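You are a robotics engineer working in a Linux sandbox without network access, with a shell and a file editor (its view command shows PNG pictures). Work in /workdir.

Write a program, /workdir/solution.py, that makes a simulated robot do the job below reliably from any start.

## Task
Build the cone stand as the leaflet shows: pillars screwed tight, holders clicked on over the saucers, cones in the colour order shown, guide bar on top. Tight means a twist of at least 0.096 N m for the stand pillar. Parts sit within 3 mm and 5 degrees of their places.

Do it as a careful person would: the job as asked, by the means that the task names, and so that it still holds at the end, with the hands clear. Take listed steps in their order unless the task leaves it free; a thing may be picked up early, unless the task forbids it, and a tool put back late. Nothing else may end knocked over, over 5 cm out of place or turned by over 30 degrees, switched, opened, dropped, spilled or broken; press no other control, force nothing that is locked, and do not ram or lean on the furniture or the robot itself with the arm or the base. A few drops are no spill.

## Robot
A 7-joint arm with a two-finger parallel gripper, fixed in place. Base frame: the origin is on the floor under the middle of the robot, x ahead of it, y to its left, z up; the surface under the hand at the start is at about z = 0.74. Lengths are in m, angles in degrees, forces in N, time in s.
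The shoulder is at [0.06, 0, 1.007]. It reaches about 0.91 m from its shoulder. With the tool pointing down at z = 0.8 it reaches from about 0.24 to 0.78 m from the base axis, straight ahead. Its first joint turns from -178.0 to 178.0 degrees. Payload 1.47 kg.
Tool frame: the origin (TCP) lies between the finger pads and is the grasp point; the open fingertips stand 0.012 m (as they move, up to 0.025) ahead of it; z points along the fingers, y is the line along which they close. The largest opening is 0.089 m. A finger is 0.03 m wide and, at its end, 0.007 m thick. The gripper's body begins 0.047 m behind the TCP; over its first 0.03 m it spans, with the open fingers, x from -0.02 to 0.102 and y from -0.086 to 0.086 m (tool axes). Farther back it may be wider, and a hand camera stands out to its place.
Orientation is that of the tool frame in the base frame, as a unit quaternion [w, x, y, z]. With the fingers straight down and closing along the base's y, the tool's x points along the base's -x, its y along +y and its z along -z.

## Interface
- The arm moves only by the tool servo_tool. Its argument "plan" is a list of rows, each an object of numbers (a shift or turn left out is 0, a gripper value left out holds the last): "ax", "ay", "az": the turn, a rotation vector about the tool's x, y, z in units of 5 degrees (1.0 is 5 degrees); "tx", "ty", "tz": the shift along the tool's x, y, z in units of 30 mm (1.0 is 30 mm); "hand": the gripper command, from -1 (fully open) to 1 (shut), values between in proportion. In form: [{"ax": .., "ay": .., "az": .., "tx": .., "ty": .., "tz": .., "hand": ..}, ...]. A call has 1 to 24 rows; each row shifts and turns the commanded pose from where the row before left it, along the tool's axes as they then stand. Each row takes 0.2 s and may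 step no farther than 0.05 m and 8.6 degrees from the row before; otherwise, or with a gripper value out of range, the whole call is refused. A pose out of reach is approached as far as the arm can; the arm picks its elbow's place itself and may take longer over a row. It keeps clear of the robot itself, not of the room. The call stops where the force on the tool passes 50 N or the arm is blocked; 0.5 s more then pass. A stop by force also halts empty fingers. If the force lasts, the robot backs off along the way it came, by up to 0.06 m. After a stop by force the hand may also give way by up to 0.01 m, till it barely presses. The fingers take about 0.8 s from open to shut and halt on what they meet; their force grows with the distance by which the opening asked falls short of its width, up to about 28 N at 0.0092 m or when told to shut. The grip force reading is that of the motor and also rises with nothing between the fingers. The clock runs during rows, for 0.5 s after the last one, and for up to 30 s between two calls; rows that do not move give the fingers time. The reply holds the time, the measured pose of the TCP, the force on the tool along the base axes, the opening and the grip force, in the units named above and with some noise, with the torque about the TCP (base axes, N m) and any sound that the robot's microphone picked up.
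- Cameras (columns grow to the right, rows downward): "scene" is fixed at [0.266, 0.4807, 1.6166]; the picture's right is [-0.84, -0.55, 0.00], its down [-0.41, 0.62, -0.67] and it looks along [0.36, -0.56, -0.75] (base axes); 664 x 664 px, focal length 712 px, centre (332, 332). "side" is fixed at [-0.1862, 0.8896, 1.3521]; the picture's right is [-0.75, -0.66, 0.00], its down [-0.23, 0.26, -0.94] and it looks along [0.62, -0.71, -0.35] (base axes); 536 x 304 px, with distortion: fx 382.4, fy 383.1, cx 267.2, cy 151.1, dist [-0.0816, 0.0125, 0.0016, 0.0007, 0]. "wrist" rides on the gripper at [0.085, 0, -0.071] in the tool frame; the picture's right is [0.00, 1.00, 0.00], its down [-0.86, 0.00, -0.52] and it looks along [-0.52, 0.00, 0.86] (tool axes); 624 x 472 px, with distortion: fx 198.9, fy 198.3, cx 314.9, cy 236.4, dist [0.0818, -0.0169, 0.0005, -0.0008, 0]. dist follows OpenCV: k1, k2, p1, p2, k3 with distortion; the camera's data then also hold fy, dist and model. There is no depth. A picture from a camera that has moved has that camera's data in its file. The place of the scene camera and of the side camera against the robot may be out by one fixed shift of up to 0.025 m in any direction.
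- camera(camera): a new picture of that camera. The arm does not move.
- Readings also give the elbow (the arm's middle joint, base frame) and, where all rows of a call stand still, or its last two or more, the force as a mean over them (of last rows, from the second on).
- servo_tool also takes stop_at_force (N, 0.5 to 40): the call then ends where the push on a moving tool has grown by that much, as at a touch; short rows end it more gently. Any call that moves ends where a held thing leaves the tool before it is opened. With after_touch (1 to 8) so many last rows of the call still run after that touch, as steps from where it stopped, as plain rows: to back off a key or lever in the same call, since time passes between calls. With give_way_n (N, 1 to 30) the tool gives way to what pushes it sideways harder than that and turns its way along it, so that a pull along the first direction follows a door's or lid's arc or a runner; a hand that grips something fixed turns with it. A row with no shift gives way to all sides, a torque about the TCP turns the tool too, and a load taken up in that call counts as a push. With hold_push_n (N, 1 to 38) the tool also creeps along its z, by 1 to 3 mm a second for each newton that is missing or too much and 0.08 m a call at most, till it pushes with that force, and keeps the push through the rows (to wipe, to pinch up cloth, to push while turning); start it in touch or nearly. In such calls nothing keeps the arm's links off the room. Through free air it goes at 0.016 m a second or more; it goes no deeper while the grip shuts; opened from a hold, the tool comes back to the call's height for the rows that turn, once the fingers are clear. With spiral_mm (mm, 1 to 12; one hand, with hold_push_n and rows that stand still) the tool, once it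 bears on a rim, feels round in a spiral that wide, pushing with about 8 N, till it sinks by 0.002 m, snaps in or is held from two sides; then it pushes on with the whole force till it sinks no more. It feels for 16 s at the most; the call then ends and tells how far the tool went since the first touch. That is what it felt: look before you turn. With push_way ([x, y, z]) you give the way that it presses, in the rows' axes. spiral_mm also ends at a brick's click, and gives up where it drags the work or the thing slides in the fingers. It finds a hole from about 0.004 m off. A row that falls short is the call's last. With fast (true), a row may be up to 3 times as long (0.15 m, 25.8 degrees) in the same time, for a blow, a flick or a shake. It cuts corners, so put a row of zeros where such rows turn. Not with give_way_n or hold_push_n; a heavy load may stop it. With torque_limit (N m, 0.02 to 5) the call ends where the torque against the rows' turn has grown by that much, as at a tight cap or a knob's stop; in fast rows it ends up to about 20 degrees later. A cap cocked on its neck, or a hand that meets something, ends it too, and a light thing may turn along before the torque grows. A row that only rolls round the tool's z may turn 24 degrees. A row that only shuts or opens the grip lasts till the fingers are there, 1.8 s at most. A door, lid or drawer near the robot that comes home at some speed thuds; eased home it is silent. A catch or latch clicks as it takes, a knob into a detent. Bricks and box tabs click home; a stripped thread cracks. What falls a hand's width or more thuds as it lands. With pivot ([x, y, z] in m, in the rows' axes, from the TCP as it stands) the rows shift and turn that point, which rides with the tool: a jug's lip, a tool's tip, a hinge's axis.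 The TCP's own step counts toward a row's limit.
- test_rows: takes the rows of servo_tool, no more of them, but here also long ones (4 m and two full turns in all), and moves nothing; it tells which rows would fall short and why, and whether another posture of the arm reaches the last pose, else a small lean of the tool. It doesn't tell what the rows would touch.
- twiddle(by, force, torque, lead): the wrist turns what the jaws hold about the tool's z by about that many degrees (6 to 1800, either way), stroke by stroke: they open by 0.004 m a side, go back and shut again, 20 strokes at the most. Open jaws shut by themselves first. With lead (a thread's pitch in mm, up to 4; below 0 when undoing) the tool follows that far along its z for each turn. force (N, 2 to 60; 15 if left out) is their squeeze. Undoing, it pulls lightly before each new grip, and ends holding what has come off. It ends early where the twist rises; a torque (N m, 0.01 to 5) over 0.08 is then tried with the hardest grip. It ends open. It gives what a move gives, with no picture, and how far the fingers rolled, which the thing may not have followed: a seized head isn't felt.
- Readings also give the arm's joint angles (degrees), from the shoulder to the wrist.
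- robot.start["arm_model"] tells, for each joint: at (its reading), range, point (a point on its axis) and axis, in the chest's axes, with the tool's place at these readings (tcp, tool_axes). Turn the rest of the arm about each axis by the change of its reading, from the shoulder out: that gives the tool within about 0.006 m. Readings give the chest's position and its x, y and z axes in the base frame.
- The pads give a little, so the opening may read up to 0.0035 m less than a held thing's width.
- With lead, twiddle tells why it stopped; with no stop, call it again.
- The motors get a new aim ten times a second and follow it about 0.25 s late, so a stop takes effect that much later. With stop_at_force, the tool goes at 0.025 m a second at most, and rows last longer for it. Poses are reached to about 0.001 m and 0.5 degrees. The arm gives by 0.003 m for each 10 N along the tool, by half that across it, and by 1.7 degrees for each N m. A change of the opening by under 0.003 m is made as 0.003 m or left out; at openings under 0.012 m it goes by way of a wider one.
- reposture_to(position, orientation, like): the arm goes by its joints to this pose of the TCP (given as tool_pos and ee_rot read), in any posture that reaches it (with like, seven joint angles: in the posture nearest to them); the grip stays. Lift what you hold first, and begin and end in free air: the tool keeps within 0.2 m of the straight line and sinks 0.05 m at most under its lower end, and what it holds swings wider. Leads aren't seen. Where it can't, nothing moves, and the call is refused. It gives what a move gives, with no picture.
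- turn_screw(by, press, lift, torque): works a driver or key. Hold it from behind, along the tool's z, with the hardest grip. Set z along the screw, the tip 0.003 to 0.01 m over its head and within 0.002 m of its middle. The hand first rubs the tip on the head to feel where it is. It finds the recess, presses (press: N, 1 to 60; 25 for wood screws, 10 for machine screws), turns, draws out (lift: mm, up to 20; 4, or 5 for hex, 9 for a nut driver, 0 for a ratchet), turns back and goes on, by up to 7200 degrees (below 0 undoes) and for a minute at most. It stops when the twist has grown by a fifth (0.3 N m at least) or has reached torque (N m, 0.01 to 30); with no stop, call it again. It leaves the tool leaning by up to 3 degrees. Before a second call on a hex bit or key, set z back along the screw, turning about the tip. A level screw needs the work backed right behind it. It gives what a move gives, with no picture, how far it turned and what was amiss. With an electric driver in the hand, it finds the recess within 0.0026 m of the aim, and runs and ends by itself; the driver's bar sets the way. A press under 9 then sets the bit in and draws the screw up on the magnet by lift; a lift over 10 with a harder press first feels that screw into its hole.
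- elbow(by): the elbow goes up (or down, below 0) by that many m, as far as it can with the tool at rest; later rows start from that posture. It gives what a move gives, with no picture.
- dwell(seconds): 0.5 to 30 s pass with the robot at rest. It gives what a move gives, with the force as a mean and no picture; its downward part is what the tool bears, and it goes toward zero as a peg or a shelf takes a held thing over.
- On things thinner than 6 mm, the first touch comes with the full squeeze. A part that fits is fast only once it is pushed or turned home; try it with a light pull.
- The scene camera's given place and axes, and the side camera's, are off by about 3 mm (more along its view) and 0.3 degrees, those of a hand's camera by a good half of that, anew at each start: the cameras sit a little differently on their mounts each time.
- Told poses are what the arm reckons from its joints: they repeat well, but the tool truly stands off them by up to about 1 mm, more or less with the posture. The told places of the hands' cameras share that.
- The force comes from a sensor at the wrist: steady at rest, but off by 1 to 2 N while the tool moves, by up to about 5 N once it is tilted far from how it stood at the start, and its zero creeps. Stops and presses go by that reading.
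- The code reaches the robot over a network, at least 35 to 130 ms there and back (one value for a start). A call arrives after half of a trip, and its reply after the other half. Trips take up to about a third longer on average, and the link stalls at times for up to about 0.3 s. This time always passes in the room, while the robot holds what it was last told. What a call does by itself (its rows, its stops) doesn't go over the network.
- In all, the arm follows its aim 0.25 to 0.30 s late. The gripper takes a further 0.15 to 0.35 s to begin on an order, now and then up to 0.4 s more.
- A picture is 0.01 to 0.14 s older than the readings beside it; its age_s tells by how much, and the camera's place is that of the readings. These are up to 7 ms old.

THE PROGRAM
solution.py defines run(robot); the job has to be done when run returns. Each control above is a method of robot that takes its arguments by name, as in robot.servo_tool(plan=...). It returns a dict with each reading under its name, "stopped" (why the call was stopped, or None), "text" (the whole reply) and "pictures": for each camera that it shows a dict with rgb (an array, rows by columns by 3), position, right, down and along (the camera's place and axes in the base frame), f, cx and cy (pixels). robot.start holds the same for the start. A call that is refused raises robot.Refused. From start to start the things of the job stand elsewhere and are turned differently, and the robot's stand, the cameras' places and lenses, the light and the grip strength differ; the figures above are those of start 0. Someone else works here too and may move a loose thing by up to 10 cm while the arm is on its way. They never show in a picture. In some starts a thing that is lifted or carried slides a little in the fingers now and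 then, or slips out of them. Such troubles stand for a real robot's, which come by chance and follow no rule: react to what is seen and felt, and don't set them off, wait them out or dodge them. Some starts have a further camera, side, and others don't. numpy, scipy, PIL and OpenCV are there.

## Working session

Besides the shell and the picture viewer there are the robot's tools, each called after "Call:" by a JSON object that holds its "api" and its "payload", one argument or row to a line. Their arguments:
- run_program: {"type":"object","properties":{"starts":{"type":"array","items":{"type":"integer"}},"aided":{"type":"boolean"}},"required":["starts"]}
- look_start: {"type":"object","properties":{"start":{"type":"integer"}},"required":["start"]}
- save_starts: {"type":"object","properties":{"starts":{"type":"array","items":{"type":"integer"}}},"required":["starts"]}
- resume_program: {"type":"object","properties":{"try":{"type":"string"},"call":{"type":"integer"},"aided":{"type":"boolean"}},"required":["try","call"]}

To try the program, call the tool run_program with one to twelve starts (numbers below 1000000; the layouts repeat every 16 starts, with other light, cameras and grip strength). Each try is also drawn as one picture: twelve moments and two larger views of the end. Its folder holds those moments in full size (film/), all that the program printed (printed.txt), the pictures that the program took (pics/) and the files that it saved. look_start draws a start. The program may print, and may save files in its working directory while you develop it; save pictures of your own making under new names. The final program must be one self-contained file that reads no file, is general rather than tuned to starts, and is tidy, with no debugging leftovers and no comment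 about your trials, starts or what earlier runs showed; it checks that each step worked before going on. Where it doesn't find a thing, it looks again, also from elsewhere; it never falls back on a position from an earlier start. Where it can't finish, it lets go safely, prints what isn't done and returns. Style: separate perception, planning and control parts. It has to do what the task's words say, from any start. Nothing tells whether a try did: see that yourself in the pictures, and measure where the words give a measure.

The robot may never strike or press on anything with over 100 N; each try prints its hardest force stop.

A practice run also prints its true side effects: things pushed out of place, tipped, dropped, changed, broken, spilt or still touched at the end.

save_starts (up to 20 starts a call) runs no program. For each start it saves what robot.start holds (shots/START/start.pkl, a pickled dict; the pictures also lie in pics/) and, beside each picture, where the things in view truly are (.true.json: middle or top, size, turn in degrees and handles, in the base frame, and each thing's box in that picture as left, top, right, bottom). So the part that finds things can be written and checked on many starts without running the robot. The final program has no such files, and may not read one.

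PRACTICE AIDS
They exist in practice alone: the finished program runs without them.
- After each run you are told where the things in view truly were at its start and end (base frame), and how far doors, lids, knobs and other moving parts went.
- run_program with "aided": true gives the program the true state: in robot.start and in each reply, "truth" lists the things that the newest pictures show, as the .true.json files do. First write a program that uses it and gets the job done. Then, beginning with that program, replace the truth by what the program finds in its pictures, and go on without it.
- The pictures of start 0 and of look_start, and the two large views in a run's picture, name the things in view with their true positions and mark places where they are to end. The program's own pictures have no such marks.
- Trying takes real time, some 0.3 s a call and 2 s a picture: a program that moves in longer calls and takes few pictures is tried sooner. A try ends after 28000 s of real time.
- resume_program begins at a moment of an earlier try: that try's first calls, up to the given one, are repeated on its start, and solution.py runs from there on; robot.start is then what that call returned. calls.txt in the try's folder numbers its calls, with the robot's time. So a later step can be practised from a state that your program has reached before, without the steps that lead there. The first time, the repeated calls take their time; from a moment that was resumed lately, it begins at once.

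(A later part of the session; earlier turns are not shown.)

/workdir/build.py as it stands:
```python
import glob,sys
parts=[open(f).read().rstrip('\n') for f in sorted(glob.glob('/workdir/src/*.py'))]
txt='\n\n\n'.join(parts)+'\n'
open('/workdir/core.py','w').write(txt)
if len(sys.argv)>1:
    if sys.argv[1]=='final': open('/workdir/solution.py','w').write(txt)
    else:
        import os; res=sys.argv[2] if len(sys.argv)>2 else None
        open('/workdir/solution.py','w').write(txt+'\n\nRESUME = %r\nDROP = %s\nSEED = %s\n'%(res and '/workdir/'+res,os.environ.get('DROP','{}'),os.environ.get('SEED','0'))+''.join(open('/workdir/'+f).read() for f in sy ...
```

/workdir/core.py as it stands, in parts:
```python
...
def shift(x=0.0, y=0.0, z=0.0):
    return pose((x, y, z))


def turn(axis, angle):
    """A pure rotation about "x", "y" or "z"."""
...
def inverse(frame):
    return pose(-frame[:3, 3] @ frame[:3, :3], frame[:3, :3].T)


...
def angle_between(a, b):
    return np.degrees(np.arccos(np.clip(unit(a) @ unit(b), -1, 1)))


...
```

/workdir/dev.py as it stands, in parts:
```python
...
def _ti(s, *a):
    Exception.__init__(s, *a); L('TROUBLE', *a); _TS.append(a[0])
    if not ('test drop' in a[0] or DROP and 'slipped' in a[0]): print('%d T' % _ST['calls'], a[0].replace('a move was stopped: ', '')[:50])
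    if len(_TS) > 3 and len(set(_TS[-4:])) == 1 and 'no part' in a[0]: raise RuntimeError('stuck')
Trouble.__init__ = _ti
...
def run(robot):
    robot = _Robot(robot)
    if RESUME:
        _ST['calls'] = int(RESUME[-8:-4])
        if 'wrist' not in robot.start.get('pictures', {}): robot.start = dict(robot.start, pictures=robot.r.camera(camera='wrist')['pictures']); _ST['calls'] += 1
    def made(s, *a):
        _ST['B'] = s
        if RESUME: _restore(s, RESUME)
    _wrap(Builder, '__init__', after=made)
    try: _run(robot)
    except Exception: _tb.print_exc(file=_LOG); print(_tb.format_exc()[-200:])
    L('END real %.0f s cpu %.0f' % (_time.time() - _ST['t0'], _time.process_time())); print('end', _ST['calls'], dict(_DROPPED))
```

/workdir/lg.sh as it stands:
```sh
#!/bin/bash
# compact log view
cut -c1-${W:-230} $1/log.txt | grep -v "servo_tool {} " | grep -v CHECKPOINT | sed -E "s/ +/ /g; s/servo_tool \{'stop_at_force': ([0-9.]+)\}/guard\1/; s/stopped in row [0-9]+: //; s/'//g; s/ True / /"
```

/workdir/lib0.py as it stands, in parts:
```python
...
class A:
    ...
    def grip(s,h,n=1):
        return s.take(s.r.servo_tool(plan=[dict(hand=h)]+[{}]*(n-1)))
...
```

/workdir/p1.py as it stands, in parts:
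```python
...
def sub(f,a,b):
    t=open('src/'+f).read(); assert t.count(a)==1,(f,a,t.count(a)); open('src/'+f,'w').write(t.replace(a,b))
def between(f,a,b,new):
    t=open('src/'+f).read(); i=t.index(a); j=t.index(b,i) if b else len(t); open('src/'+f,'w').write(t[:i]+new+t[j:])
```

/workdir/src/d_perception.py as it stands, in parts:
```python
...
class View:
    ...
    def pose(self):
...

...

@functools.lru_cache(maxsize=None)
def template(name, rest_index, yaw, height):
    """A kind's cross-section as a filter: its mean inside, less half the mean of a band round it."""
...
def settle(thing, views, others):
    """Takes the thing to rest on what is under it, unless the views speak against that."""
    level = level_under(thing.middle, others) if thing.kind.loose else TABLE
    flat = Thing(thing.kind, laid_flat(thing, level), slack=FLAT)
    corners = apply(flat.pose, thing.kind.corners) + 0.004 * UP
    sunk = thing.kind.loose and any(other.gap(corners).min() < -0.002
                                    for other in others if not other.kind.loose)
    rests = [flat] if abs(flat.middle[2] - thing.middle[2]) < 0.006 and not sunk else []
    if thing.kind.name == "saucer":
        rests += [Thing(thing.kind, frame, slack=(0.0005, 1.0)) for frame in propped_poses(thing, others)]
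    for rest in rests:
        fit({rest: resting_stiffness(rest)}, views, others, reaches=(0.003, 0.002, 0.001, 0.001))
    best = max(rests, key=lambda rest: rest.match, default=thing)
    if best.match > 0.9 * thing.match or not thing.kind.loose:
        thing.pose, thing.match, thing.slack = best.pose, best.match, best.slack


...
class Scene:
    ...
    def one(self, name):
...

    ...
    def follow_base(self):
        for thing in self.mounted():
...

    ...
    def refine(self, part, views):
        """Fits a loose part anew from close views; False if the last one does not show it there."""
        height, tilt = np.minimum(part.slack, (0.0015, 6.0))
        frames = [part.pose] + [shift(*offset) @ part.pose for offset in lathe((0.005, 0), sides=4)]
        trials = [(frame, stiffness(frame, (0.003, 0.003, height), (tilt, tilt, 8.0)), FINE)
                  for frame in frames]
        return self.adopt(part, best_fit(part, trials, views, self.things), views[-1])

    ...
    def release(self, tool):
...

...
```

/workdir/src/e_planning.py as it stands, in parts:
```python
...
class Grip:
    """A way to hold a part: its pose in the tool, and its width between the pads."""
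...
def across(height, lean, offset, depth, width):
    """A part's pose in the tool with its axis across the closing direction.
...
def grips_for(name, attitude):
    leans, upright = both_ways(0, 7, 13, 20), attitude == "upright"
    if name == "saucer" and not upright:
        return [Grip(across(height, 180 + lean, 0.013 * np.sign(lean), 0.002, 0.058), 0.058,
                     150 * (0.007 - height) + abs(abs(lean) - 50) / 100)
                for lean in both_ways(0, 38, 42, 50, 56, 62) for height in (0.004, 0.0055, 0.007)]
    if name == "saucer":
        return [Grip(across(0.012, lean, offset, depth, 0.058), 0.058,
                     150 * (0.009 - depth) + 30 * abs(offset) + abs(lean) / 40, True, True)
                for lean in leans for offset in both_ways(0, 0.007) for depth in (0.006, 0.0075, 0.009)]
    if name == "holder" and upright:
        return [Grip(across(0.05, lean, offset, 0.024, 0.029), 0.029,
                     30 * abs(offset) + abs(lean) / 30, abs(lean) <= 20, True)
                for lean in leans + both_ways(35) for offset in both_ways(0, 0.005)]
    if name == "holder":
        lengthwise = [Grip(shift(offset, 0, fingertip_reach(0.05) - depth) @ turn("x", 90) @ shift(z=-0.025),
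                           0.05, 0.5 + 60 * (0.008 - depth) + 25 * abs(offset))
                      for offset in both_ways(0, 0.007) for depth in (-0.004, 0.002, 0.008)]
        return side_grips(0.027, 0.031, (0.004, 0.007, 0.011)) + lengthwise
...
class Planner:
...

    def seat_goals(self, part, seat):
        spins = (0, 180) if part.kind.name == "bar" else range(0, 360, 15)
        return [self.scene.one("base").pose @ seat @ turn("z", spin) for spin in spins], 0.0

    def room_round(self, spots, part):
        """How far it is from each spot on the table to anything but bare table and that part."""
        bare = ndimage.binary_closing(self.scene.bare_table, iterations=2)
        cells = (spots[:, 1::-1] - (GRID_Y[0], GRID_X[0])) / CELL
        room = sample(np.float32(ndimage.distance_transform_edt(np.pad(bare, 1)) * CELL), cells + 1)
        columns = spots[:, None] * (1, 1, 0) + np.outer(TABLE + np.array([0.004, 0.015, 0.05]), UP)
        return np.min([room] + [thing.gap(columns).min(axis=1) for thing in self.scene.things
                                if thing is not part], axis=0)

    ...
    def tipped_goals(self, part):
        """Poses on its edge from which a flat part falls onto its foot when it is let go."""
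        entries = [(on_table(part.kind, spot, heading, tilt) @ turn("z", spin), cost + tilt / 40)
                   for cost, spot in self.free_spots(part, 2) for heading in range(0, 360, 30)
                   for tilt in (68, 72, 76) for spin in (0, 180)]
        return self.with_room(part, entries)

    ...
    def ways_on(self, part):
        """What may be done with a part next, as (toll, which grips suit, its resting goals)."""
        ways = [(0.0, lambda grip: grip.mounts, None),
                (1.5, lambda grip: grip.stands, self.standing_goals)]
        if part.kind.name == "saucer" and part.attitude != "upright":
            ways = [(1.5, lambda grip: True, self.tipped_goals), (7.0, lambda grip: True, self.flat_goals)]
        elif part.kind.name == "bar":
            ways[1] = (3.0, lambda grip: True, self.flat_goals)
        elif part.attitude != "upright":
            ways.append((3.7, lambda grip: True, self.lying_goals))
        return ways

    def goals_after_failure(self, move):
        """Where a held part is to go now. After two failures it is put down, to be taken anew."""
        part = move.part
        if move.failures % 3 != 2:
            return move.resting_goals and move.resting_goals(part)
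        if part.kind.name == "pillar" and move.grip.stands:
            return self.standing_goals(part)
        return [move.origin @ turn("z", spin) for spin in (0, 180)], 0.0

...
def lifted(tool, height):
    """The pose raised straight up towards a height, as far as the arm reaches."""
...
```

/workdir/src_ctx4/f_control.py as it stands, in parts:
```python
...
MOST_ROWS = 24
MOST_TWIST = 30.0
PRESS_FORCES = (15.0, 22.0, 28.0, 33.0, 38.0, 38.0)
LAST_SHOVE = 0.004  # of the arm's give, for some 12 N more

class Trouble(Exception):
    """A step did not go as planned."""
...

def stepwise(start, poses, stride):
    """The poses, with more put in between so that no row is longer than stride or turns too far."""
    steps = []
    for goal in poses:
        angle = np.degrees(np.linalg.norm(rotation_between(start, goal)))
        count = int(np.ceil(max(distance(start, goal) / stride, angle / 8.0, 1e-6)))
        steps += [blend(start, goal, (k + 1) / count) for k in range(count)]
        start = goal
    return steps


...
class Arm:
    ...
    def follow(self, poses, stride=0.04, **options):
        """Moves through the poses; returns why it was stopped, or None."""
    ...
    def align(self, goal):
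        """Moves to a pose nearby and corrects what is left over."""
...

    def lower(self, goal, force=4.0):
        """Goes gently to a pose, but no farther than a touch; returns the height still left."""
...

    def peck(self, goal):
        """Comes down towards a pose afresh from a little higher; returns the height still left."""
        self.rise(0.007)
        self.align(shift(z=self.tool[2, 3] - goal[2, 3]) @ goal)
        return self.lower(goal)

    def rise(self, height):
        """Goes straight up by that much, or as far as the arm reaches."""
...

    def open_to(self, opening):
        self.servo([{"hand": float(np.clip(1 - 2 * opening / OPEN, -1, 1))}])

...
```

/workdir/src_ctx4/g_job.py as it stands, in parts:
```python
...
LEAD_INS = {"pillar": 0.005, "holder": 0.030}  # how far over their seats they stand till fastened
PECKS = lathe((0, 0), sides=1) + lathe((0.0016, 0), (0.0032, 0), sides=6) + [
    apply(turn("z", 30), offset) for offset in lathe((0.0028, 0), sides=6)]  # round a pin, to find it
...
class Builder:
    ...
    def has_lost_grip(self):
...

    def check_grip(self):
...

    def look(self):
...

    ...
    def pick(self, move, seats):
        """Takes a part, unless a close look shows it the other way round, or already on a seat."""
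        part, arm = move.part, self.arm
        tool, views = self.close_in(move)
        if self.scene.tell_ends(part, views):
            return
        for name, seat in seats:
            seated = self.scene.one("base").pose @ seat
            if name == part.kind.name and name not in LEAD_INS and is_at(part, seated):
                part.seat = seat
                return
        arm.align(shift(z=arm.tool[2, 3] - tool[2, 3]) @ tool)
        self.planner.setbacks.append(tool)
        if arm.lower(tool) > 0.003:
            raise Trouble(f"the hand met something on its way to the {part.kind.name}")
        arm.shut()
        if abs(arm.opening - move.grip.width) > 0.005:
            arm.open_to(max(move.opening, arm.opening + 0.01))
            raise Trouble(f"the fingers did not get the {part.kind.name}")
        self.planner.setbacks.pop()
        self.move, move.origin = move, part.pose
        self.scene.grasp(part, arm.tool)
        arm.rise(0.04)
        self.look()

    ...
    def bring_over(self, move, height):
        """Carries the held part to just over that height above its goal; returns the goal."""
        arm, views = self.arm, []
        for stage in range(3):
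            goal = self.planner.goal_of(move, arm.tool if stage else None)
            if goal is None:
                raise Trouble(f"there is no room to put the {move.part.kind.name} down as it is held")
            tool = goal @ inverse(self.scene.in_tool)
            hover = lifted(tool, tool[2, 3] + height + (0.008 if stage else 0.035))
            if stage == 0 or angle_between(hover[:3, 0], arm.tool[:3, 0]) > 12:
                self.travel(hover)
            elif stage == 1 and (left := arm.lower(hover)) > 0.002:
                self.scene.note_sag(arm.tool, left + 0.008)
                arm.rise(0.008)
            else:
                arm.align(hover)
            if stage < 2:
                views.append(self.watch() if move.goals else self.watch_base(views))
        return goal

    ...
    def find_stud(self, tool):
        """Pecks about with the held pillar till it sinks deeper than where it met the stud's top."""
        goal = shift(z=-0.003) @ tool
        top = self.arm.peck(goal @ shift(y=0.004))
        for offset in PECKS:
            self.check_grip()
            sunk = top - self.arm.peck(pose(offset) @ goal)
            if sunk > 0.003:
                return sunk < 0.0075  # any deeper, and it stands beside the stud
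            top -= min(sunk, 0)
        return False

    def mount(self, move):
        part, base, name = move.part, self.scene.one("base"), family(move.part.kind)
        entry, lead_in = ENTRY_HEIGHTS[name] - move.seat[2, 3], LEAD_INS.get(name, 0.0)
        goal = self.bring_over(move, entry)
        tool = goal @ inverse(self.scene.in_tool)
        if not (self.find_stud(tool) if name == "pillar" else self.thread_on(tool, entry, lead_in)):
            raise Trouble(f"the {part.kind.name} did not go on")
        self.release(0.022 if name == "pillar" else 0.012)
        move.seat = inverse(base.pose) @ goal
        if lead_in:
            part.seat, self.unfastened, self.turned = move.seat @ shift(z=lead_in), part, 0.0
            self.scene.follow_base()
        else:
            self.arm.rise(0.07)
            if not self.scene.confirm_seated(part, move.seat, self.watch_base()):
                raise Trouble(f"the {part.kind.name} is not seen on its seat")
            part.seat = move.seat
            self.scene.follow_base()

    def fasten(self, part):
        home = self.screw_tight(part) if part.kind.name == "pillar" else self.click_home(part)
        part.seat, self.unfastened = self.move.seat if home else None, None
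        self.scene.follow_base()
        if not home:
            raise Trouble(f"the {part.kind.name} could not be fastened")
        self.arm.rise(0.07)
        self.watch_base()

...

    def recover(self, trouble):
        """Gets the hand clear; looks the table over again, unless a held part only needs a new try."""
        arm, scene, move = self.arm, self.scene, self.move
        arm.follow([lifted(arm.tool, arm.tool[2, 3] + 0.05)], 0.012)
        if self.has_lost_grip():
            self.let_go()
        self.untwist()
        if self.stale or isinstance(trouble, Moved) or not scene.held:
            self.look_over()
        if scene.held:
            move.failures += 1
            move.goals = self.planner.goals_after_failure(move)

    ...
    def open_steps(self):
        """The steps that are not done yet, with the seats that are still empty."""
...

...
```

```bash
cd /workdir; cat > p2.py <<'E'
from p1 import *
D='d_perception.py'; P='e_planning.py'; C='f_control.py'; J='g_job.py'
# --- control
sub(C,'''def stepwise(''','''class Caught(Trouble):
    """The held part cannot be lifted."""


def stepwise(''')
sub(C,'''        self.rise(0.007)
        self.align(''','''        self.lift(0.007)
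        self.align(''')
sub(C,'''    def open_to(self, opening):''','''    def lift(self, height):
        """Like rise, with a part in the hand; comes back down if something holds the part back."""
        start = self.tool
        if self.follow([lifted(start, start[2, 3] + height)], 0.004, stop_at_force=MOST_PULL):
            if "force" not in self.stopped:
                raise Trouble("a move was stopped: " + self.stopped)
            self.lower(start)
            raise Caught("the part is held back")

    def open_to(self, opening):''')
sub(C,'MOST_TWIST = 30.0\n','MOST_TWIST = 30.0\nMOST_PULL = 5.0  # newtons; a harder pull would lift the base\n')
# --- job
sub(J,'''        arm.rise(0.04)
        self.look()''','''        arm.lift(0.04)
        self.look()''')
sub(J,'''                arm.rise(0.008)''','''                arm.lift(0.008)''')
between(J,'        goal = shift(z=-0.003) @ tool\n        top =','    def mount(','''        goal = shift(z=-0.003) @ tool
        top = self.arm.peck(goal @ shift(y=0.004))
        for offset in PECKS:
            self.check_grip()
            sunk = top - self.arm.peck(pose(offset) @ goal)
            if abs(sunk) > 0.003:  # if it is higher, it has slid; if much deeper, it is beside the stud
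                return 0 < sunk < 0.0075
            top -= min(sunk, 0)
        return False

''')
sub(J,'''        move.seat = inverse(base.pose) @ goal
        if lead_in:
            part.seat, self.unfastened, self.turned = move.seat @ shift(z=lead_in), part, 0.0
            self.scene.follow_base()
''','''        if not part.kind.round:
            move.seat = inverse(base.pose) @ goal
        if lead_in:
            self.note_unfastened(move)
''')
sub(J,'''    def fasten(self, part):''','''    def note_unfastened(self, move):
        move.part.seat = move.seat @ shift(z=LEAD_INS[move.part.kind.name])
        self.unfastened, self.turned = move.part, 0.0
        self.scene.follow_base()

    def fasten(self, part):''')
sub(J,'''    def recover(self, trouble):
        """Gets the hand clear; looks the table over again, unless a held part only needs a new try."""
        arm, scene, move = self.arm, self.scene, self.move
        arm.follow([lifted(arm.tool, arm.tool[2, 3] + 0.05)], 0.012)
''','''    def leave_caught(self):
        """Lets go of a part that cannot be lifted; if it has taken hold on a pin, it stays there."""
        part, base = self.scene.held, self.scene.one("base")
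        self.release(0.02)
        for name, seat in self.open_steps()[0]:
            if name in LEAD_INS and np.linalg.norm((part.pose - base.pose @ seat)[:2, 3]) < 0.01:
                self.move.seat = seat
                self.note_unfastened(self.move)

    def recover(self, trouble):
        """Gets the hand clear; looks the table over again, unless a held part only needs a new try."""
        arm, scene, move = self.arm, self.scene, self.move
        if isinstance(trouble, Caught):
            self.leave_caught()
        if scene.held and not self.has_lost_grip():
            arm.lift(0.05)
        else:
            arm.follow([lifted(arm.tool, arm.tool[2, 3] + 0.05)], 0.012)
''')
# --- planning
sub(P,'''    if name == "saucer" and not upright:
        return [Grip(across(height, 180 + lean, 0.013 * np.sign(lean), 0.002, 0.058), 0.058,
                     150 * (0.007 - height) + abs(abs(lean) - 50) / 100)
                for lean in both_ways(0, 38, 42, 50, 56, 62) for height in (0.004, 0.0055, 0.007)]
    if name == "saucer":
        return [Grip(across(0.012, lean, offset, depth, 0.058), 0.058,
                     150 * (0.009 - depth) + 30 * abs(offset) + abs(lean) / 40, True, True)
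                for lean in leans for offset in both_ways(0, 0.007) for depth in (0.006, 0.0075, 0.009)]
''','''    if name == "saucer":
        return saucer_grips(upright, leans)
''')
sub(P,'''@functools.lru_cache(maxsize=None)
def grips_for(''','''def saucer_grips(upright, leans):
    """Grips by the rim: for a saucer that lies flat, either side up, and for one that leans on something."""
    edgewise = [Grip(across(0.006, lean, 0, depth, 0.058), 0.058, 50 * (0.014 - depth))
                for lean in both_ways(*range(30, 151, 15)) for depth in (0.005, 0.009, 0.014)]
    if upright:
        return edgewise + [
            Grip(across(0.012, lean, offset, depth, 0.058), 0.058,
                 150 * (0.009 - depth) + 30 * abs(offset) + abs(lean) / 40, True, True)
            for lean in leans for offset in both_ways(0, 0.007) for depth in (0.006, 0.0075, 0.009)]
    return edgewise + [
        Grip(across(height, 180 + lean, 0.013 * np.sign(lean), 0.002, 0.058), 0.058,
             150 * (0.007 - height) + abs(abs(lean) - 50) / 100)
        for lean in both_ways(0, 20, 38, 42, 50, 56, 62) for height in (0.004, 0.0055, 0.007)]


@functools.lru_cache(maxsize=None)
def grips_for(''')
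between(P,'    def seat_goals(','    def room_round','''    def seat_goals(self, part, seat):
        """Poses on the seat; a saucer may also be let go at a slant, and falls flat by itself."""
        seated = self.scene.one("base").pose @ seat
        spins = (0, 180) if part.kind.name == "bar" else range(0, 360, 15)
        ways = list(itertools.product(spins, both_ways(0, 7, 14) if part.kind.name == "saucer" else [0]))
        goals = [seated @ shift(z=0.0005 * abs(slant)) @ turn("z", spin) @ turn("y", slant)
                 for spin, slant in ways]
        return goals, np.array([abs(slant) / 4 for _, slant in ways])

''')
sub(P,'for tilt in (68, 72, 76) for spin','for tilt in (20, 40, 55, 68, 72, 76) for spin')
between(P,'        ways = [(0.0, lambda grip: grip.mounts, None),','    def goals_after_failure','''        def any_grip(_):
            return True

        mount = (0.0, lambda grip: grip.mounts, None)
        stand = (1.5, lambda grip: grip.stands, self.standing_goals)
        if part.kind.name == "bar":
            return [mount, (3.0, any_grip, self.flat_goals)]
        if part.kind.name == "saucer":
            return [mount, stand, (2.0, any_grip, self.tipped_goals), (7.0, any_grip, self.flat_goals)]
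        return [mount, stand] + [(3.7, any_grip, self.lying_goals)] * (part.attitude != "upright")

''')
# --- perception
sub(D,'''    if best.match > 0.9 * thing.match or not thing.kind.loose:''','''    alike = angle_between(best.pose[:3, 2], thing.pose[:3, 2]) < 6
    if best.match > (0.7 if alike else 0.9) * thing.match or not thing.kind.loose:''')
sub(D,'np.minimum(part.slack, (0.0015, 6.0))','np.minimum(part.slack, (0.0015, 4.0))')
E
python p2.py; grep -n "STOCK" runs/027_start13/log.txt | cut -c1-60; python e38.py 27,15,38,43 27,13,1,9 27,13,41,46 26,10,51,56
```

```text
2:  13   24.4 STOCK v1-6 missing [] base 0.47
3:  19   46.6 STOCK v1-9 missing [] base 0.58
126: 177  497.8 STOCK v41-46 missing [] base 0.45
149: 211  563.1 STOCK v52-57 missing [] base 0.45
204: 282  702.9 STOCK v73-78 missing [] base 0.40
304: 410  937.3 STOCK v104-109 missing [] base 0.48
362: 484 1090.7 STOCK v124-129 missing [] base 0.50
378: 512 1155.4 STOCK v133-138 missing [] base 0.50
27 15 range(38, 44) 9s missing []
    saucer [0.633 0.067 0.785] m0.36 [ 0.7 -0.   0.8] tilt 65/65 plan ('4.1', 'tipped_goals', 'lean 5') 2s
27 13 range(1, 10) 14s missing []
    pillar [ 0.637 -0.383  0.839] m0.36 [-0.1  1.5 -0. ] tilt 0/0 plan ('0.0', None, 'lean 0') 0s
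    pillar [ 0.717 -0.384  0.839] m0.26 [0.  1.2 0. ] tilt 0/0 plan ('1.6', None, 'lean 20') 0s
27 13 range(41, 47) 9s missing []
    saucer [0.484 0.114 0.755] m0.35 [ 0.1  0.7 -0.1] tilt 0/0 plan ('1.8', None, 'lean 7') 2s
26 10 range(51, 57) 9s missing []
    saucer [0.527 0.162 0.756] m0.30 [-0.6 -0.8 -0.6] tilt 22/157 plan ('2.3', None, 'lean 22') 2s
    saucer [0.548 0.221 0.746] m0.25 [-0.7  0.5 -0. ] tilt 0/180 plan ('1.3', None, 'lean 0') 2s
```

```bash
cd /workdir; cat > dl.sh <<'E'
#!/bin/bash
# drops and troubles of a run, with what was found and picked next
for d in "$@"; do echo "== $d"; W=200 ./lg.sh $d | awk '/DROPPED|TROUBLE/{ if($0!~/test drop/) print; n=1; next} n&&/STOCK/{s=1; if($0!~/missing \[\]/) print; next} s&&(/MISSED/||(/ err /&&!/ v[0-9]/&&!/tilt 0\/0/)){print; next} n&&/PICK/{print; n=0; s=0}' | sed -E 's/^ [0-9]+ [0-9.]+ +(saucer|holder|pillar|bar|red|teal|yellow|MISSED)/      \1/; s/^ ([0-9]+) [0-9.]+/\1/' | cut -c1-${C:-110}; done
E
chmod +x dl.sh; ./dl.sh runs/027_start12 runs/027_start13 | grep -v "holder.*tilt 96/96" | head -60
```

```text
== runs/027_start12
115 DROPPED saucer [0.5802, 0.0767, 0.8699]
      saucer m0.41 err [ 1.1 0. -0.6] tilt 22/157 [0.594 0.149 0.756]
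130 PICK saucer [0.713 0.3 0.755] mount cost 1.4 lean 0 w 0.058
144 DROPPED saucer [0.679, 0.2276, 0.8307]
      saucer m0.38 err [ 1. -0.5 -0.6] tilt 22/157 [0.594 0.148 0.756]
160 PICK saucer [0.702 0.262 0.755] mount cost 1.2 lean 0 w 0.058
263 DROPPED holder [0.3799, -0.2687, 0.8111]
      holder m0.42 err [ 0.4 -1. -0.5] tilt 96/95 [ 0.631 -0.15 0.764]
      holder m0.38 err [-0.2 -0.8 1.2] tilt 89/83 [ 0.451 -0.223 0.761]
278 PICK holder [ 0.451 -0.223 0.761] rest cost 3.5 lean 37 w 0.031
386 DROPPED holder [0.4398, -0.1782, 0.8174]
404 PICK holder [ 0.366 -0.063 0.754] rest cost 3.6 lean 44 w 0.031
532 DROPPED bar [0.6285, -0.0694, 0.9217]
547 PICK bar [ 0.613 -0.088 0.744] mount cost 0.5 lean 0 w 0.020
== runs/027_start13
110 DROPPED saucer [0.5043, -0.0508, 0.7873]
120 PICK saucer [0.683 0.134 0.755] mount cost 1.1 lean 0 w 0.058
153 TROUBLE there is no room to put the saucer down as it is held
154 TROUBLE there is no room to put the saucer down as it is held
      saucer m0.41 err [-0.1 0.8 -0.9] tilt 1/0 [0.484 0.114 0.754]
177 PICK saucer [0.484 0.114 0.754] mount cost 1.8 lean 8 w 0.058
188 TROUBLE there is no room to put the saucer down as it is held
189 TROUBLE there is no room to put the saucer down as it is held
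211 PICK saucer [0.486 0.114 0.755] mount cost 1.8 lean 7 w 0.058
266 DROPPED holder [0.504, -0.0515, 0.8725]
268 TROUBLE the holder has slipped
      holder m0.33 err [-0.5 0.4 -0.1] tilt 0/1 [ 0.502 -0.053 0.814]
282 PICK holder [ 0.502 -0.053 0.814] mount cost 1.1 lean 13 w 0.029
395 DROPPED holder [0.5528, -0.2993, 0.8063]
410 PICK holder [ 0.595 -0.306 0.763] rest cost 4.6 lean 34 w 0.031
469 DROPPED teal cone [0.5784, -0.0222, 0.9214]
      red cone m0.50 err [-0.6 0.7 0.8] tilt 96/96 [0.824 0.256 0.764]
      teal cone m0.35 err [-0.6 0.9 0.8] tilt 96/96 [0.529 0.033 0.764]
484 PICK yellow cone [0.597 0.253 0.799] mount cost 0.5 lean 7 w 0.045
497 DROPPED yellow cone [0.6482, -0.0731, 0.9241]
      red cone m0.50 err [-0.6 0.6 0.9] tilt 96/96 [0.824 0.256 0.764]
      teal cone m0.37 err [-0.3 0.4 0.8] tilt 96/96 [0.53 0.032 0.764]
      yellow cone m0.40 err [-0.1 0.2 -0. ] tilt 96/96 [0.74 0.042 0.764]
512 PICK teal cone [0.53 0.032 0.764] rest cost 4.4 lean 46 w 0.047
```

```bash
cd /workdir; sed -i "s/    if len(_TS) > 3 and len(set(_TS\[-4:\])) == 1 and 'no part' in a\[0\]: raise RuntimeError('stuck')/    if len(_TS) > 2 and len(set(_TS[-3:])) == 1 and 'no part' in a[0] or len(_TS) > 5 and len(set(_TS[-6:])) < 3 and not any('drop' in x or 'slipped' in x for x in _TS[-6:]): raise RuntimeError('stuck')/; s/print(_tb.format_exc()\[-200:\])/print(_tb.format_exc().strip().split('\\\\n')[-1][:150])/" dev.py; DROP="{'pillar':(0.25,1),'saucer':(0.4,2),'holder':(0.25,2),'cone':(0.4,2),'bar':(0.7,2)}" SEED=1 python build.py dev.py; python -m py_compile solution.py; grep -n "stuck\|format_exc" solution.py | cut -c1-200
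```

```text
2280:    if len(_TS) > 2 and len(set(_TS[-3:])) == 1 and 'no part' in a[0] or len(_TS) > 5 and len(set(_TS[-6:])) < 3 and not any('drop' in x or 'slipped' in x for x in _TS[-6:]): raise RuntimeError('
2299:    except Exception: _tb.print_exc(file=_LOG); print(_tb.format_exc().strip().split('\n')[-1][:150])
```

Call:
{"api": "run_program", "payload": {
  "starts": [14,15,0,1,3,4],
  "aided": true
}}

```text
start 14: the program ran to its end; ended at 1520 s after 727 calls; force stops 0; side effects: none; picture: runs/028_start14/film.png
truly, at the start (base frame, m): cone stand base middle [0.556, -0.032, 0.774], turned 95.0 degrees; cone saucer middle [0.488, 0.199, 0.755], turned 17.0 degrees; overlocker cone middle [0.807, 0.403, 0.763], turned -36.0 degrees; cone saucer middle [0.578, 0.227, 0.755], turned 45.0 degrees; overlocker cone middle [0.474, 0.324, 0.799], turned -159.0 degrees; cone saucer middle [0.712, 0.2, 0.755], turned 90.0 degrees; overlocker cone middle [0.622, 0.326, 0.799], turned 2.0 degrees; thread guide bar middle [0.617, -0.405, 0.761], turned 0.0 degrees; stand pillar middle [0.637, -0.335, 0.839], turned 90.0 degrees; stand pillar middle [0.717, -0.335, 0.839], turned 90.0 degrees; cone holder middle [0.627, -0.278, 0.764], turned -93.0 degrees; cone holder middle [0.587, -0.344, 0.764], turned -78.0 degrees; cone holder middle [0.65, -0.18, 0.755], turned 140.0 degrees; cone parts board middle [0.617, 0.25, 0.744], turned -90.0 degrees; blue sample shorts middle [0.599, 0.493, 0.771], its own corners (two of the hem, then the upper outer ends) [[0.558, 0.453, 0.741], [0.685, 0.481, 0.742], [0.649, 0.531, 0.741], [0.514, 0.54, 0.741]], the middle of its top edge [0.603, 0.601, 0.744], 23% lying open
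truly, at the end (base frame, m): cone stand base middle [0.556, -0.032, 0.774], turned 95.0 degrees; cone saucer middle [0.558, -0.107, 0.762], turned -33.0 degrees; overlocker cone middle [0.558, -0.107, 0.81], turned -94.0 degrees; cone saucer middle [0.552, -0.032, 0.762], turned -18.0 degrees; overlocker cone middle [0.552, -0.033, 0.81], turned 153.0 degrees; cone saucer middle [0.544, 0.042, 0.762], turned 138.0 degrees; overlocker cone middle [0.545, 0.042, 0.81], turned 36.0 degrees; thread guide bar middle [0.491, -0.027, 0.75], turned -85.0 degrees; stand pillar middle [0.54, 0.095, 0.846], turned 160.0 degrees; stand pillar middle [0.562, -0.16, 0.846], turned 72.0 degrees; cone holder middle [0.551, -0.033, 0.785], turned -50.0 degrees; cone holder middle [0.558, -0.107, 0.785], turned -45.0 degrees; cone holder middle [0.544, 0.042, 0.785], turned 14.0 degrees; pillar parts board middle [0.617, -0.33, 0.749], turned -90.0 degrees; cone stand leaflet middle [0.862, -0.039, 0.873], turned -90.0 degrees
82 T no part for the next step is found within reach
164 T the pillar did not go on
212 T the pillar did not go on
701 T no part for the next step is found within reach
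714 T no part for the next step is found within reach
727 T no part for the next step is found within reach
RuntimeError: stuck
end 727 {'pillar': 1, 'saucer': 1, 'holder': 2, 'bar': 2}

start 15: the program ran to its end; ended at 1371 s after 630 calls; force stops 1, the hardest at 50 N; side effects: none; picture: runs/028_start15/film.png
truly, at the start (base frame, m): cone stand base middle [0.578, 0.061, 0.774], turned 8.0 degrees; cone saucer middle [0.485, 0.293, 0.755], turned 66.0 degrees; overlocker cone middle [0.755, 0.39, 0.799], turned 164.0 degrees; cone saucer middle [0.614, 0.292, 0.755], turned 91.0 degrees; overlocker cone middle [0.496, 0.388, 0.799], turned -138.0 degrees; cone saucer middle [0.709, 0.293, 0.755], turned 91.0 degrees; overlocker cone middle [0.653, 0.493, 0.768], turned 179.0 degrees; thread guide bar middle [0.617, -0.305, 0.761], turned 0.0 degrees; stand pillar middle [0.637, -0.235, 0.839], turned 90.0 degrees; stand pillar middle [0.717, -0.235, 0.839], turned 90.0 degrees; cone holder middle [0.566, -0.096, 0.755], turned 141.0 degrees; cone holder middle [0.577, -0.2, 0.764], turned -126.0 degrees; cone holder middle [0.526, -0.065, 0.755], turned -14.0 degrees; cone parts board middle [0.613, 0.342, 0.744], turned -89.0 degrees; blue sample shorts middle [0.602, 0.593, 0.767], its own corners (two of the hem, then the upper outer ends) [[0.558, 0.553, 0.741], [0.685, 0.582, 0.742], [0.65, 0.631, 0.741], [0.514, 0.64, 0.741]], the middle of its top edge [0.604, 0.701, 0.745], 24% lying open
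truly, at the end (base frame, m): cone stand base middle [0.578, 0.06, 0.774], turned 8.0 degrees; cone saucer middle [0.652, 0.076, 0.762], turned 121.0 degrees; overlocker cone middle [0.503, 0.055, 0.81], turned -82.0 degrees; cone saucer middle [0.503, 0.054, 0.762], turned 27.0 degrees; overlocker cone middle [0.576, 0.065, 0.81], turned 156.0 degrees; cone saucer middle [0.577, 0.066, 0.762], turned 60.0 degrees; overlocker cone middle [0.653, 0.075, 0.81], turned -12.0 degrees; thread guide bar middle [0.577, 0.066, 0.925], turned 8.0 degrees; stand pillar middle [0.451, 0.047, 0.846], turned 104.0 degrees; stand pillar middle [0.704, 0.084, 0.846], turned 107.0 degrees; cone holder middle [0.577, 0.065, 0.785], turned 148.0 degrees; cone holder middle [0.503, 0.054, 0.785], turned -28.0 degrees; cone holder middle [0.652, 0.076, 0.785], turned 18.0 degrees; cone stand leaflet middle [0.862, 0.06, 0.873], turned -90.0 degrees; cone parts board middle [0.613, 0.341, 0.744], turned -89.0 degrees
171 T the yellow cone has left its place
548 T the yellow cone is not where it was
The cone stand is built.
end 630 {'saucer': 1, 'holder': 2, 'cone': 2}

start 0: the program ran to its end; ended at 1313 s after 573 calls; force stops 0; side effects: none; picture: runs/028_start0/film.png
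truly, at the start (base frame, m): cone stand base middle [0.646, -0.101, 0.774], turned -96.0 degrees; cone saucer middle [0.468, 0.174, 0.754], turned -169.0 degrees; overlocker cone middle [0.711, 0.288, 0.799], turned -75.0 degrees; cone saucer middle [0.619, 0.17, 0.755], turned -109.0 degrees; overlocker cone middle [0.546, 0.261, 0.799], turned 91.0 degrees; cone saucer middle [0.712, 0.15, 0.755], turned 90.0 degrees; overlocker cone middle [0.617, 0.25, 0.799], turned 90.0 degrees; thread guide bar middle [0.617, -0.455, 0.761], turned 0.0 degrees; stand pillar middle [0.637, -0.385, 0.839], turned 90.0 degrees; stand pillar middle [0.717, -0.385, 0.839], turned 90.0 degrees; cone holder middle [0.554, -0.373, 0.764], turned -87.0 degrees; cone holder middle [0.489, -0.345, 0.764], turned -175.0 degrees; cone holder middle [0.538, -0.239, 0.755], turned 45.0 degrees; pillar parts board middle [0.617, -0.38, 0.749], turned -90.0 degrees
truly, at the end (base frame, m): cone stand base middle [0.648, -0.1, 0.774], turned -97.0 degrees; cone saucer middle [0.643, -0.175, 0.762], turned -132.0 degrees; overlocker cone middle [0.661, -0.027, 0.81], turned -61.0 degrees; cone saucer middle [0.652, -0.101, 0.762], turned -134.0 degrees; overlocker cone middle [0.653, -0.102, 0.81], turned 130.0 degrees; cone saucer middle [0.661, -0.027, 0.762], turned 26.0 degrees; overlocker cone middle [0.644, -0.175, 0.81], turned 14.0 degrees; thread guide bar middle [0.512, -0.359, 0.759], turned 2.0 degrees; stand pillar middle [0.668, 0.026, 0.846], turned 162.0 degrees; stand pillar middle [0.637, -0.228, 0.846], turned 75.0 degrees; cone holder middle [0.653, -0.101, 0.785], turned -97.0 degrees; cone holder middle [0.661, -0.027, 0.785], turned -43.0 degrees; cone holder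 middle [0.644, -0.175, 0.785], turned -73.0 degrees; pillar parts board middle [0.617, -0.38, 0.749], turned -90.0 degrees; cone stand leaflet middle [0.862, -0.089, 0.873], turned -90.0 degrees
547 T no part for the next step is found within reach
560 T no part for the next step is found within reach
573 T no part for the next step is found within reach
RuntimeError: stuck
end 573 {'saucer': 1, 'holder': 1, 'cone': 2, 'bar': 1}

start 1: the program ran to its end; ended at 783 s after 297 calls; force stops 0; side effects: stand holder2 is still touched; picture: runs/028_start1/film.png
truly, at the start (base frame, m): cone stand base middle [0.625, -0.085, 0.774], turned 91.0 degrees; cone saucer middle [0.469, 0.21, 0.755], turned -62.0 degrees; overlocker cone middle [0.704, 0.279, 0.799], turned 50.0 degrees; cone saucer middle [0.575, 0.147, 0.755], turned 91.0 degrees; overlocker cone middle [0.413, 0.362, 0.763], turned 43.0 degrees; cone saucer middle [0.69, 0.146, 0.755], turned -60.0 degrees; overlocker cone middle [0.555, 0.254, 0.799], turned 173.0 degrees; thread guide bar middle [0.617, -0.455, 0.761], turned 0.0 degrees; stand pillar middle [0.637, -0.385, 0.839], turned 90.0 degrees; stand pillar middle [0.717, -0.385, 0.839], turned 90.0 degrees; cone holder middle [0.67, -0.328, 0.764], turned -124.0 degrees; cone holder middle [0.517, -0.242, 0.755], turned 60.0 degrees; cone holder middle [0.564, -0.367, 0.764], turned 120.0 degrees; pillar parts board middle [0.617, -0.38, 0.749], turned -90.0 degrees
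truly, at the end (base frame, m): cone stand base middle [0.625, -0.084, 0.774], turned 91.0 degrees; cone saucer middle [0.619, -0.009, 0.762], turned 17.0 degrees; overlocker cone middle [0.704, 0.279, 0.799], turned 50.0 degrees; cone saucer middle [0.62, -0.159, 0.762], turned -16.0 degrees; overlocker cone middle [0.413, 0.362, 0.763], turned 43.0 degrees; cone saucer middle [0.62, -0.084, 0.762], turned -114.0 degrees; overlocker cone middle [0.555, 0.254, 0.799], turned 173.0 degrees; thread guide bar middle [0.617, -0.455, 0.761], turned 0.0 degrees; stand pillar middle [0.622, -0.212, 0.846], turned 141.0 degrees; stand pillar middle [0.618, 0.044, 0.846], turned 96.0 degrees; cone holder middle [0.621, -0.159, 0.785], turned 148.0 degrees; cone holder middle [0.517, -0.242, 0.755], turned 60.0 degrees; cone holder middle [0.355, -0.315, 0.858], turned -123.0 degrees; pillar parts board middle [0.617, -0.38, 0.749], turned -90.0 degrees
292 T out of reach
293 T out of reach
294 T out of reach
295 T out of reach
296 T out of reach
297 T out of reach
RuntimeError: stuck
end 297 {'saucer': 2, 'holder': 1}

start 3: the program ran to its end; ended at 1615 s after 709 calls; force stops 0; side effects: none; picture: runs/028_start3/film.png
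truly, at the start (base frame, m): cone stand base middle [0.679, 0.025, 0.774], turned -94.0 degrees; cone saucer middle [0.519, 0.264, 0.755], turned -175.0 degrees; overlocker cone middle [0.83, 0.318, 0.763], turned 65.0 degrees; cone saucer middle [0.602, 0.25, 0.755], turned 87.0 degrees; overlocker cone middle [0.496, 0.404, 0.799], turned 131.0 degrees; cone saucer middle [0.697, 0.246, 0.755], turned 87.0 degrees; overlocker cone middle [0.647, 0.324, 0.799], turned -15.0 degrees; thread guide bar middle [0.617, -0.355, 0.761], turned 0.0 degrees; stand pillar middle [0.637, -0.285, 0.839], turned 90.0 degrees; stand pillar middle [0.717, -0.285, 0.839], turned 90.0 degrees; cone holder middle [0.7, -0.194, 0.764], turned -30.0 degrees; cone holder middle [0.54, -0.099, 0.755], turned -159.0 degrees; cone holder middle [0.63, -0.182, 0.764], turned 35.0 degrees
truly, at the end (base frame, m): cone stand base middle [0.679, 0.025, 0.774], turned -94.0 degrees; cone saucer middle [0.689, 0.1, 0.762], turned -148.0 degrees; overlocker cone middle [0.69, 0.099, 0.81], turned 11.0 degrees; cone saucer middle [0.684, 0.026, 0.762], turned 119.0 degrees; overlocker cone middle [0.684, 0.024, 0.81], turned 63.0 degrees; cone saucer middle [0.679, -0.05, 0.762], turned -42.0 degrees; overlocker cone middle [0.679, -0.05, 0.81], turned -108.0 degrees; thread guide bar middle [0.684, 0.025, 0.925], turned 86.0 degrees; stand pillar middle [0.693, 0.153, 0.846], turned 109.0 degrees; stand pillar middle [0.675, -0.103, 0.846], turned 92.0 degrees; cone holder middle [0.684, 0.025, 0.785], turned 121.0 degrees; cone holder middle [0.689, 0.1, 0.785], turned -36.0 degrees; cone holder middle [0.679, -0.05, 0.785], turned 69.0 degrees; cone stand leaflet middle [0.862, 0.011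, 0.873], turned -90.0 degrees
The cone stand is built.
end 709 {'pillar': 1, 'saucer': 1, 'holder': 2, 'cone': 2, 'bar': 2}

start 4: the program ran to its end; ended at 412 s after 140 calls; force stops 0; side effects: none; picture: runs/028_start4/film.png
truly, at the start (base frame, m): cone stand base middle [0.671, 0.009, 0.774], turned -86.0 degrees; cone saucer middle [0.506, 0.194, 0.754], turned -98.0 degrees; overlocker cone middle [0.744, 0.378, 0.799], turned 120.0 degrees; cone saucer middle [0.617, 0.25, 0.755], turned 90.0 degrees; overlocker cone middle [0.389, 0.284, 0.763], turned 94.0 degrees; cone saucer middle [0.712, 0.25, 0.755], turned 90.0 degrees; overlocker cone middle [0.623, 0.386, 0.799], turned -103.0 degrees; thread guide bar middle [0.617, -0.355, 0.761], turned 0.0 degrees; stand pillar middle [0.637, -0.285, 0.839], turned 90.0 degrees; stand pillar middle [0.717, -0.285, 0.839], turned 90.0 degrees; cone holder middle [0.507, -0.144, 0.755], turned -16.0 degrees; cone holder middle [0.588, -0.286, 0.764], turned -51.0 degrees; cone holder middle [0.677, -0.223, 0.764], turned 28.0 degrees; cone parts board middle [0.617, 0.3, 0.744], turned -90.0 degrees
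truly, at the end (base frame, m): cone stand base middle [0.671, 0.009, 0.774], turned -86.0 degrees; cone saucer middle [0.506, 0.194, 0.754], turned -98.0 degrees; overlocker cone middle [0.744, 0.378, 0.799], turned 120.0 degrees; cone saucer middle [0.617, 0.25, 0.755], turned 90.0 degrees; overlocker cone middle [0.389, 0.284, 0.763], turned 94.0 degrees; cone saucer middle [0.712, 0.25, 0.755], turned 90.0 degrees; overlocker cone middle [0.623, 0.386, 0.799], turned -103.0 degrees; thread guide bar middle [0.617, -0.355, 0.761], turned 0.0 degrees; stand pillar middle [0.666, 0.137, 0.846], turned 114.0 degrees; stand pillar middle [0.76, -0.084, 0.748], turned -179.0 degrees; cone holder middle [0.507, -0.144, 0.755], turned -16.0 degrees; cone holder middle [0.586, -0.288, 0.764], turned -113.0 degrees; cone holder middle [0.677, -0.225, 0.764], turned -21.0 degrees; pillar parts board middle [0.617, -0.28, 0.749], turned -90.0 degrees
94 T no part for the next step is found within reach
126 T no part for the next step is found within reach
140 T no part for the next step is found within reach
RuntimeError: stuck
end 140 {'pillar': 1}
```

```bash
cd /workdir; ./dl.sh runs/028_start14 runs/028_start0 runs/028_start4 | grep -v "holder.*tilt 9[56]/9[56]" | head -70; W=250 ./lg.sh runs/028_start1 | awk '$1>=280 && $1<=294' | cut -c1-250; sed -n '286,294p' runs/028_start1/joints.txt; grep -A3 "^ *29[23] " runs/028_start1/calls.txt | cut -c1-300 | head
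```

```text
== runs/028_start14
32 DROPPED pillar [0.5626, -0.16, 0.9446]
      pillar m0.27 err [311.4 164.8 1.3] tilt 90/90 [0.772 0.08 0.749]
      MISSED stand pillar [0.461, -0.085, 0.748] 90
47 PICK pillar [ 0.717 -0.335 0.839] mount cost 1.0 lean 13 w 0.017
82 TROUBLE no part for the next step is found within reach
      pillar m0.44 err [ 0.2 -0.4 0.5] tilt 90/90 [ 0.461 -0.085 0.749]
95 PICK pillar [ 0.461 -0.085 0.749] mount cost 1.5 lean 40 w 0.018
164 TROUBLE the pillar did not go on
212 TROUBLE the pillar did not go on
236 PICK pillar [0.337 0.308 0.83 ] mount cost 0.0 lean 0 w 0.017
313 DROPPED saucer [0.7063, 0.1981, 0.8031]
329 PICK saucer [0.712 0.2 0.755] mount cost 1.6 lean 0 w 0.058
364 DROPPED holder [0.3421, -0.337, 0.8102]
382 PICK holder [ 0.339 -0.361 0.765] mount cost 0.6 lean 7 w 0.029
422 DROPPED holder [0.5464, -0.246, 0.8194]
437 PICK holder [ 0.589 -0.244 0.763] rest cost 3.9 lean 54 w 0.031
659 DROPPED bar [0.4752, -0.0629, 0.9646]
      bar m0.30 err [-0.5 0.1 1.2] tilt 4/10 yaw -0.0 [ 0.472 -0.097 0.755]
674 PICK bar [ 0.472 -0.097 0.755] mount cost 1.5 lean 4 w 0.020
686 DROPPED bar [0.4796, 0.0075, 0.9934]
      bar m0.45 err [-0.1 -0.1 0.3] tilt 53/126 yaw 0.1 [ 0.491 -0.027 0.75 ]
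701 TROUBLE no part for the next step is found within reach
      bar m0.48 err [-0.2 -0.4 0.2] tilt 53/126 yaw 0.2 [ 0.491 -0.027 0.75 ]
714 TROUBLE no part for the next step is found within reach
      bar m0.48 err [-0.2 -0. 0.7] tilt 53/126 yaw 0.2 [ 0.491 -0.027 0.751]
727 TROUBLE no part for the next step is found within reach
== runs/028_start0
146 DROPPED saucer [0.4878, 0.1305, 0.8158]
      saucer m0.34 err [ 1.4 0.3 -0.1] tilt 17/17 [0.469 0.174 0.754]
161 PICK saucer [0.535 0.147 0.755] mount cost 1.2 lean 0 w 0.058
234 DROPPED holder [0.6582, -0.0286, 0.8926]
      holder m0.26 err [ 0.2 0.1 -0.2] tilt 1/1 [ 0.662 -0.027 0.814]
249 PICK holder [ 0.662 -0.027 0.814] mount cost 1.2 lean 13 w 0.029
391 DROPPED teal cone [0.5758, -0.0615, 0.9245]
      teal cone m0.40 err [ 0. -0.3 -0.2] tilt 96/96 [ 0.479 -0.022 0.764]
406 PICK yellow cone [0.617 0.251 0.799] mount cost 0.7 lean 13 w 0.045
462 DROPPED teal cone [0.4476, -0.1605, 0.8137]
      teal cone m0.42 err [ 0.4 0.2 -0.1] tilt 96/96 [ 0.45 -0.157 0.764]
477 PICK teal cone [ 0.45 -0.157 0.764] rest cost 3.3 lean 44 w 0.047
532 DROPPED bar [0.4625, -0.3289, 0.8184]
      bar m0.49 err [ 0.1 -0.4 -0. ] tilt 86/90 yaw 0.5 [ 0.512 -0.359 0.759]
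547 TROUBLE no part for the next step is found within reach
      bar m0.55 err [-0. -0.3 0.3] tilt 88/90 yaw 0.4 [ 0.512 -0.359 0.759]
560 TROUBLE no part for the next step is found within reach
      bar m0.50 err [ 0.3 -0.3 0.1] tilt 89/90 yaw 0.3 [ 0.512 -0.359 0.759]
573 TROUBLE no part for the next step is found within reach
== runs/028_start4
60 DROPPED pillar [0.6862, -0.1186, 0.9528]
76 STOCK v19-24 missing [pillar] base 0.61
      MISSED stand pillar [0.76, -0.084, 0.748] 90
      pillar m0.38 err [109.6 7. -97.1] tilt 90/0 [0.776 0.144 0.749]
      MISSED stand pillar [0.76, -0.084, 0.748] 90
94 TROUBLE no part for the next step is found within reach
108 STOCK v34-39 missing [pillar] base 0.61
      MISSED stand pillar [0.76, -0.084, 0.748] 90
      pillar m0.37 err [109.3 7. -96.8] tilt 90/0 [0.775 0.144 0.749]
      MISSED stand pillar [0.76, -0.084, 0.748] 90
126 TROUBLE no part for the next step is found within reach
      pillar m0.19 err [107.6 7.3 -96.9] tilt 90/0 [0.774 0.144 0.749]
      MISSED stand pillar [0.76, -0.084, 0.748] 90
140 TROUBLE no part for the next step is found within reach
 280 745.2 v79 track base m0.54 err [-0.8 -0.1 -0.1] tilt 0/0 yaw 0.0
 280 745.2 PICK holder [ 0.563 -0.368 0.763] rest cost 4.4 lean 54 w 0.031
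 284 758.5 v80 refine holder m0.24 err [-0.3 0.2 -0.5] tilt 96/96
 286 760.5 v81 refine holder m0.27 err [-0.5 -0.1 -0.5] tilt 96/96
 287 764.2 guard4.0 [0.5564, -0.3582, 0.7792] F [-2.5, -2.2, -1.8] w 0.0509 J2 36 J3 -25 J7 158 
 287 764.2 lowered, left -0.1 mm, xy off [-0.2 -0.6]
 289 768.9 guard5.0 [0.5568, -0.3574, 0.8188] F [-2.4, -2.1, -2.0] w 0.0308 J2 31 J3 -28 J7 150 
 290 768.9 v82 held s0.37 holder m0.34 err [ 0.3 0.3 -0.4] tilt 96/96 <- [ 0.3 0.4 -0.4] tilt 96/96
 292 775.4 TROUBLE a move was stopped: out of reach
 293 777.0 guard5.0 [0.3547, -0.3299, 0.826] F [-0.4, 0.2, 0.9] w 0.0308 J2 68 J3 -73 J7 175 out of reach, approached as far as the arm can: row 5 (row 5: joint 6, 7 at its end (1 is at the shoulder); short by 0.005 m a
 293 777.0 TROUBLE a move was stopped: out of reach
 294 778.6 guard5.0 [0.3531, -0.3292, 0.8404] F [-0.4, 0.6, 1.0] w 0.0308 J2 66 J3 -73 J7 175 out of reach, approached as far as the arm can: row 5 (row 5: joint 6, 7 at its end (1 is at the shoulder); short by 0.005 m 
 294 778.6 TROUBLE a move was stopped: out of reach
289 servo_tool [0.5568, -0.3574, 0.8188] [-7.2, 30.6, -27.7, 114.7, -120.6, 16.8, 150.4]
290 camera None None
291 servo_tool [0.3713, -0.3308, 0.8116] [-21.9, 51.6, -56.9, 101.9, -112.5, -72.9, 175.0]
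292 servo_tool [0.3571, -0.3307, 0.8113] [-19.4, 69.7, -71.8, 97.9, -99.2, -94.7, 175.5]
293 servo_tool [0.3547, -0.3299, 0.826] [-18.7, 68.0, -73.0, 99.0, -100.3, -95.2, 175.2]
294 servo_tool [0.3531, -0.3292, 0.8404] [-18.5, 65.5, -73.2, 99.3, -102.4, -94.9, 175.2]
295 servo_tool [0.3511, -0.328, 0.8518] [-18.5, 63.3, -73.1, 99.5, -104.3, -94.6, 175.8]
296 servo_tool [0.3497, -0.3271, 0.8625] [-18.3, 62.1, -73.8, 100.1, -104.9, -95.1, 175.5]
297 servo_tool [0.3481, -0.3263, 0.8726] [-17.8, 61.0, -74.7, 100.3, -105.8, -95.6, 175.1]
292 775.4 s servo_tool
293 777.0 s servo_tool
294 778.6 s servo_tool
295 780.0 s servo_tool
296 781.4 s servo_tool
```

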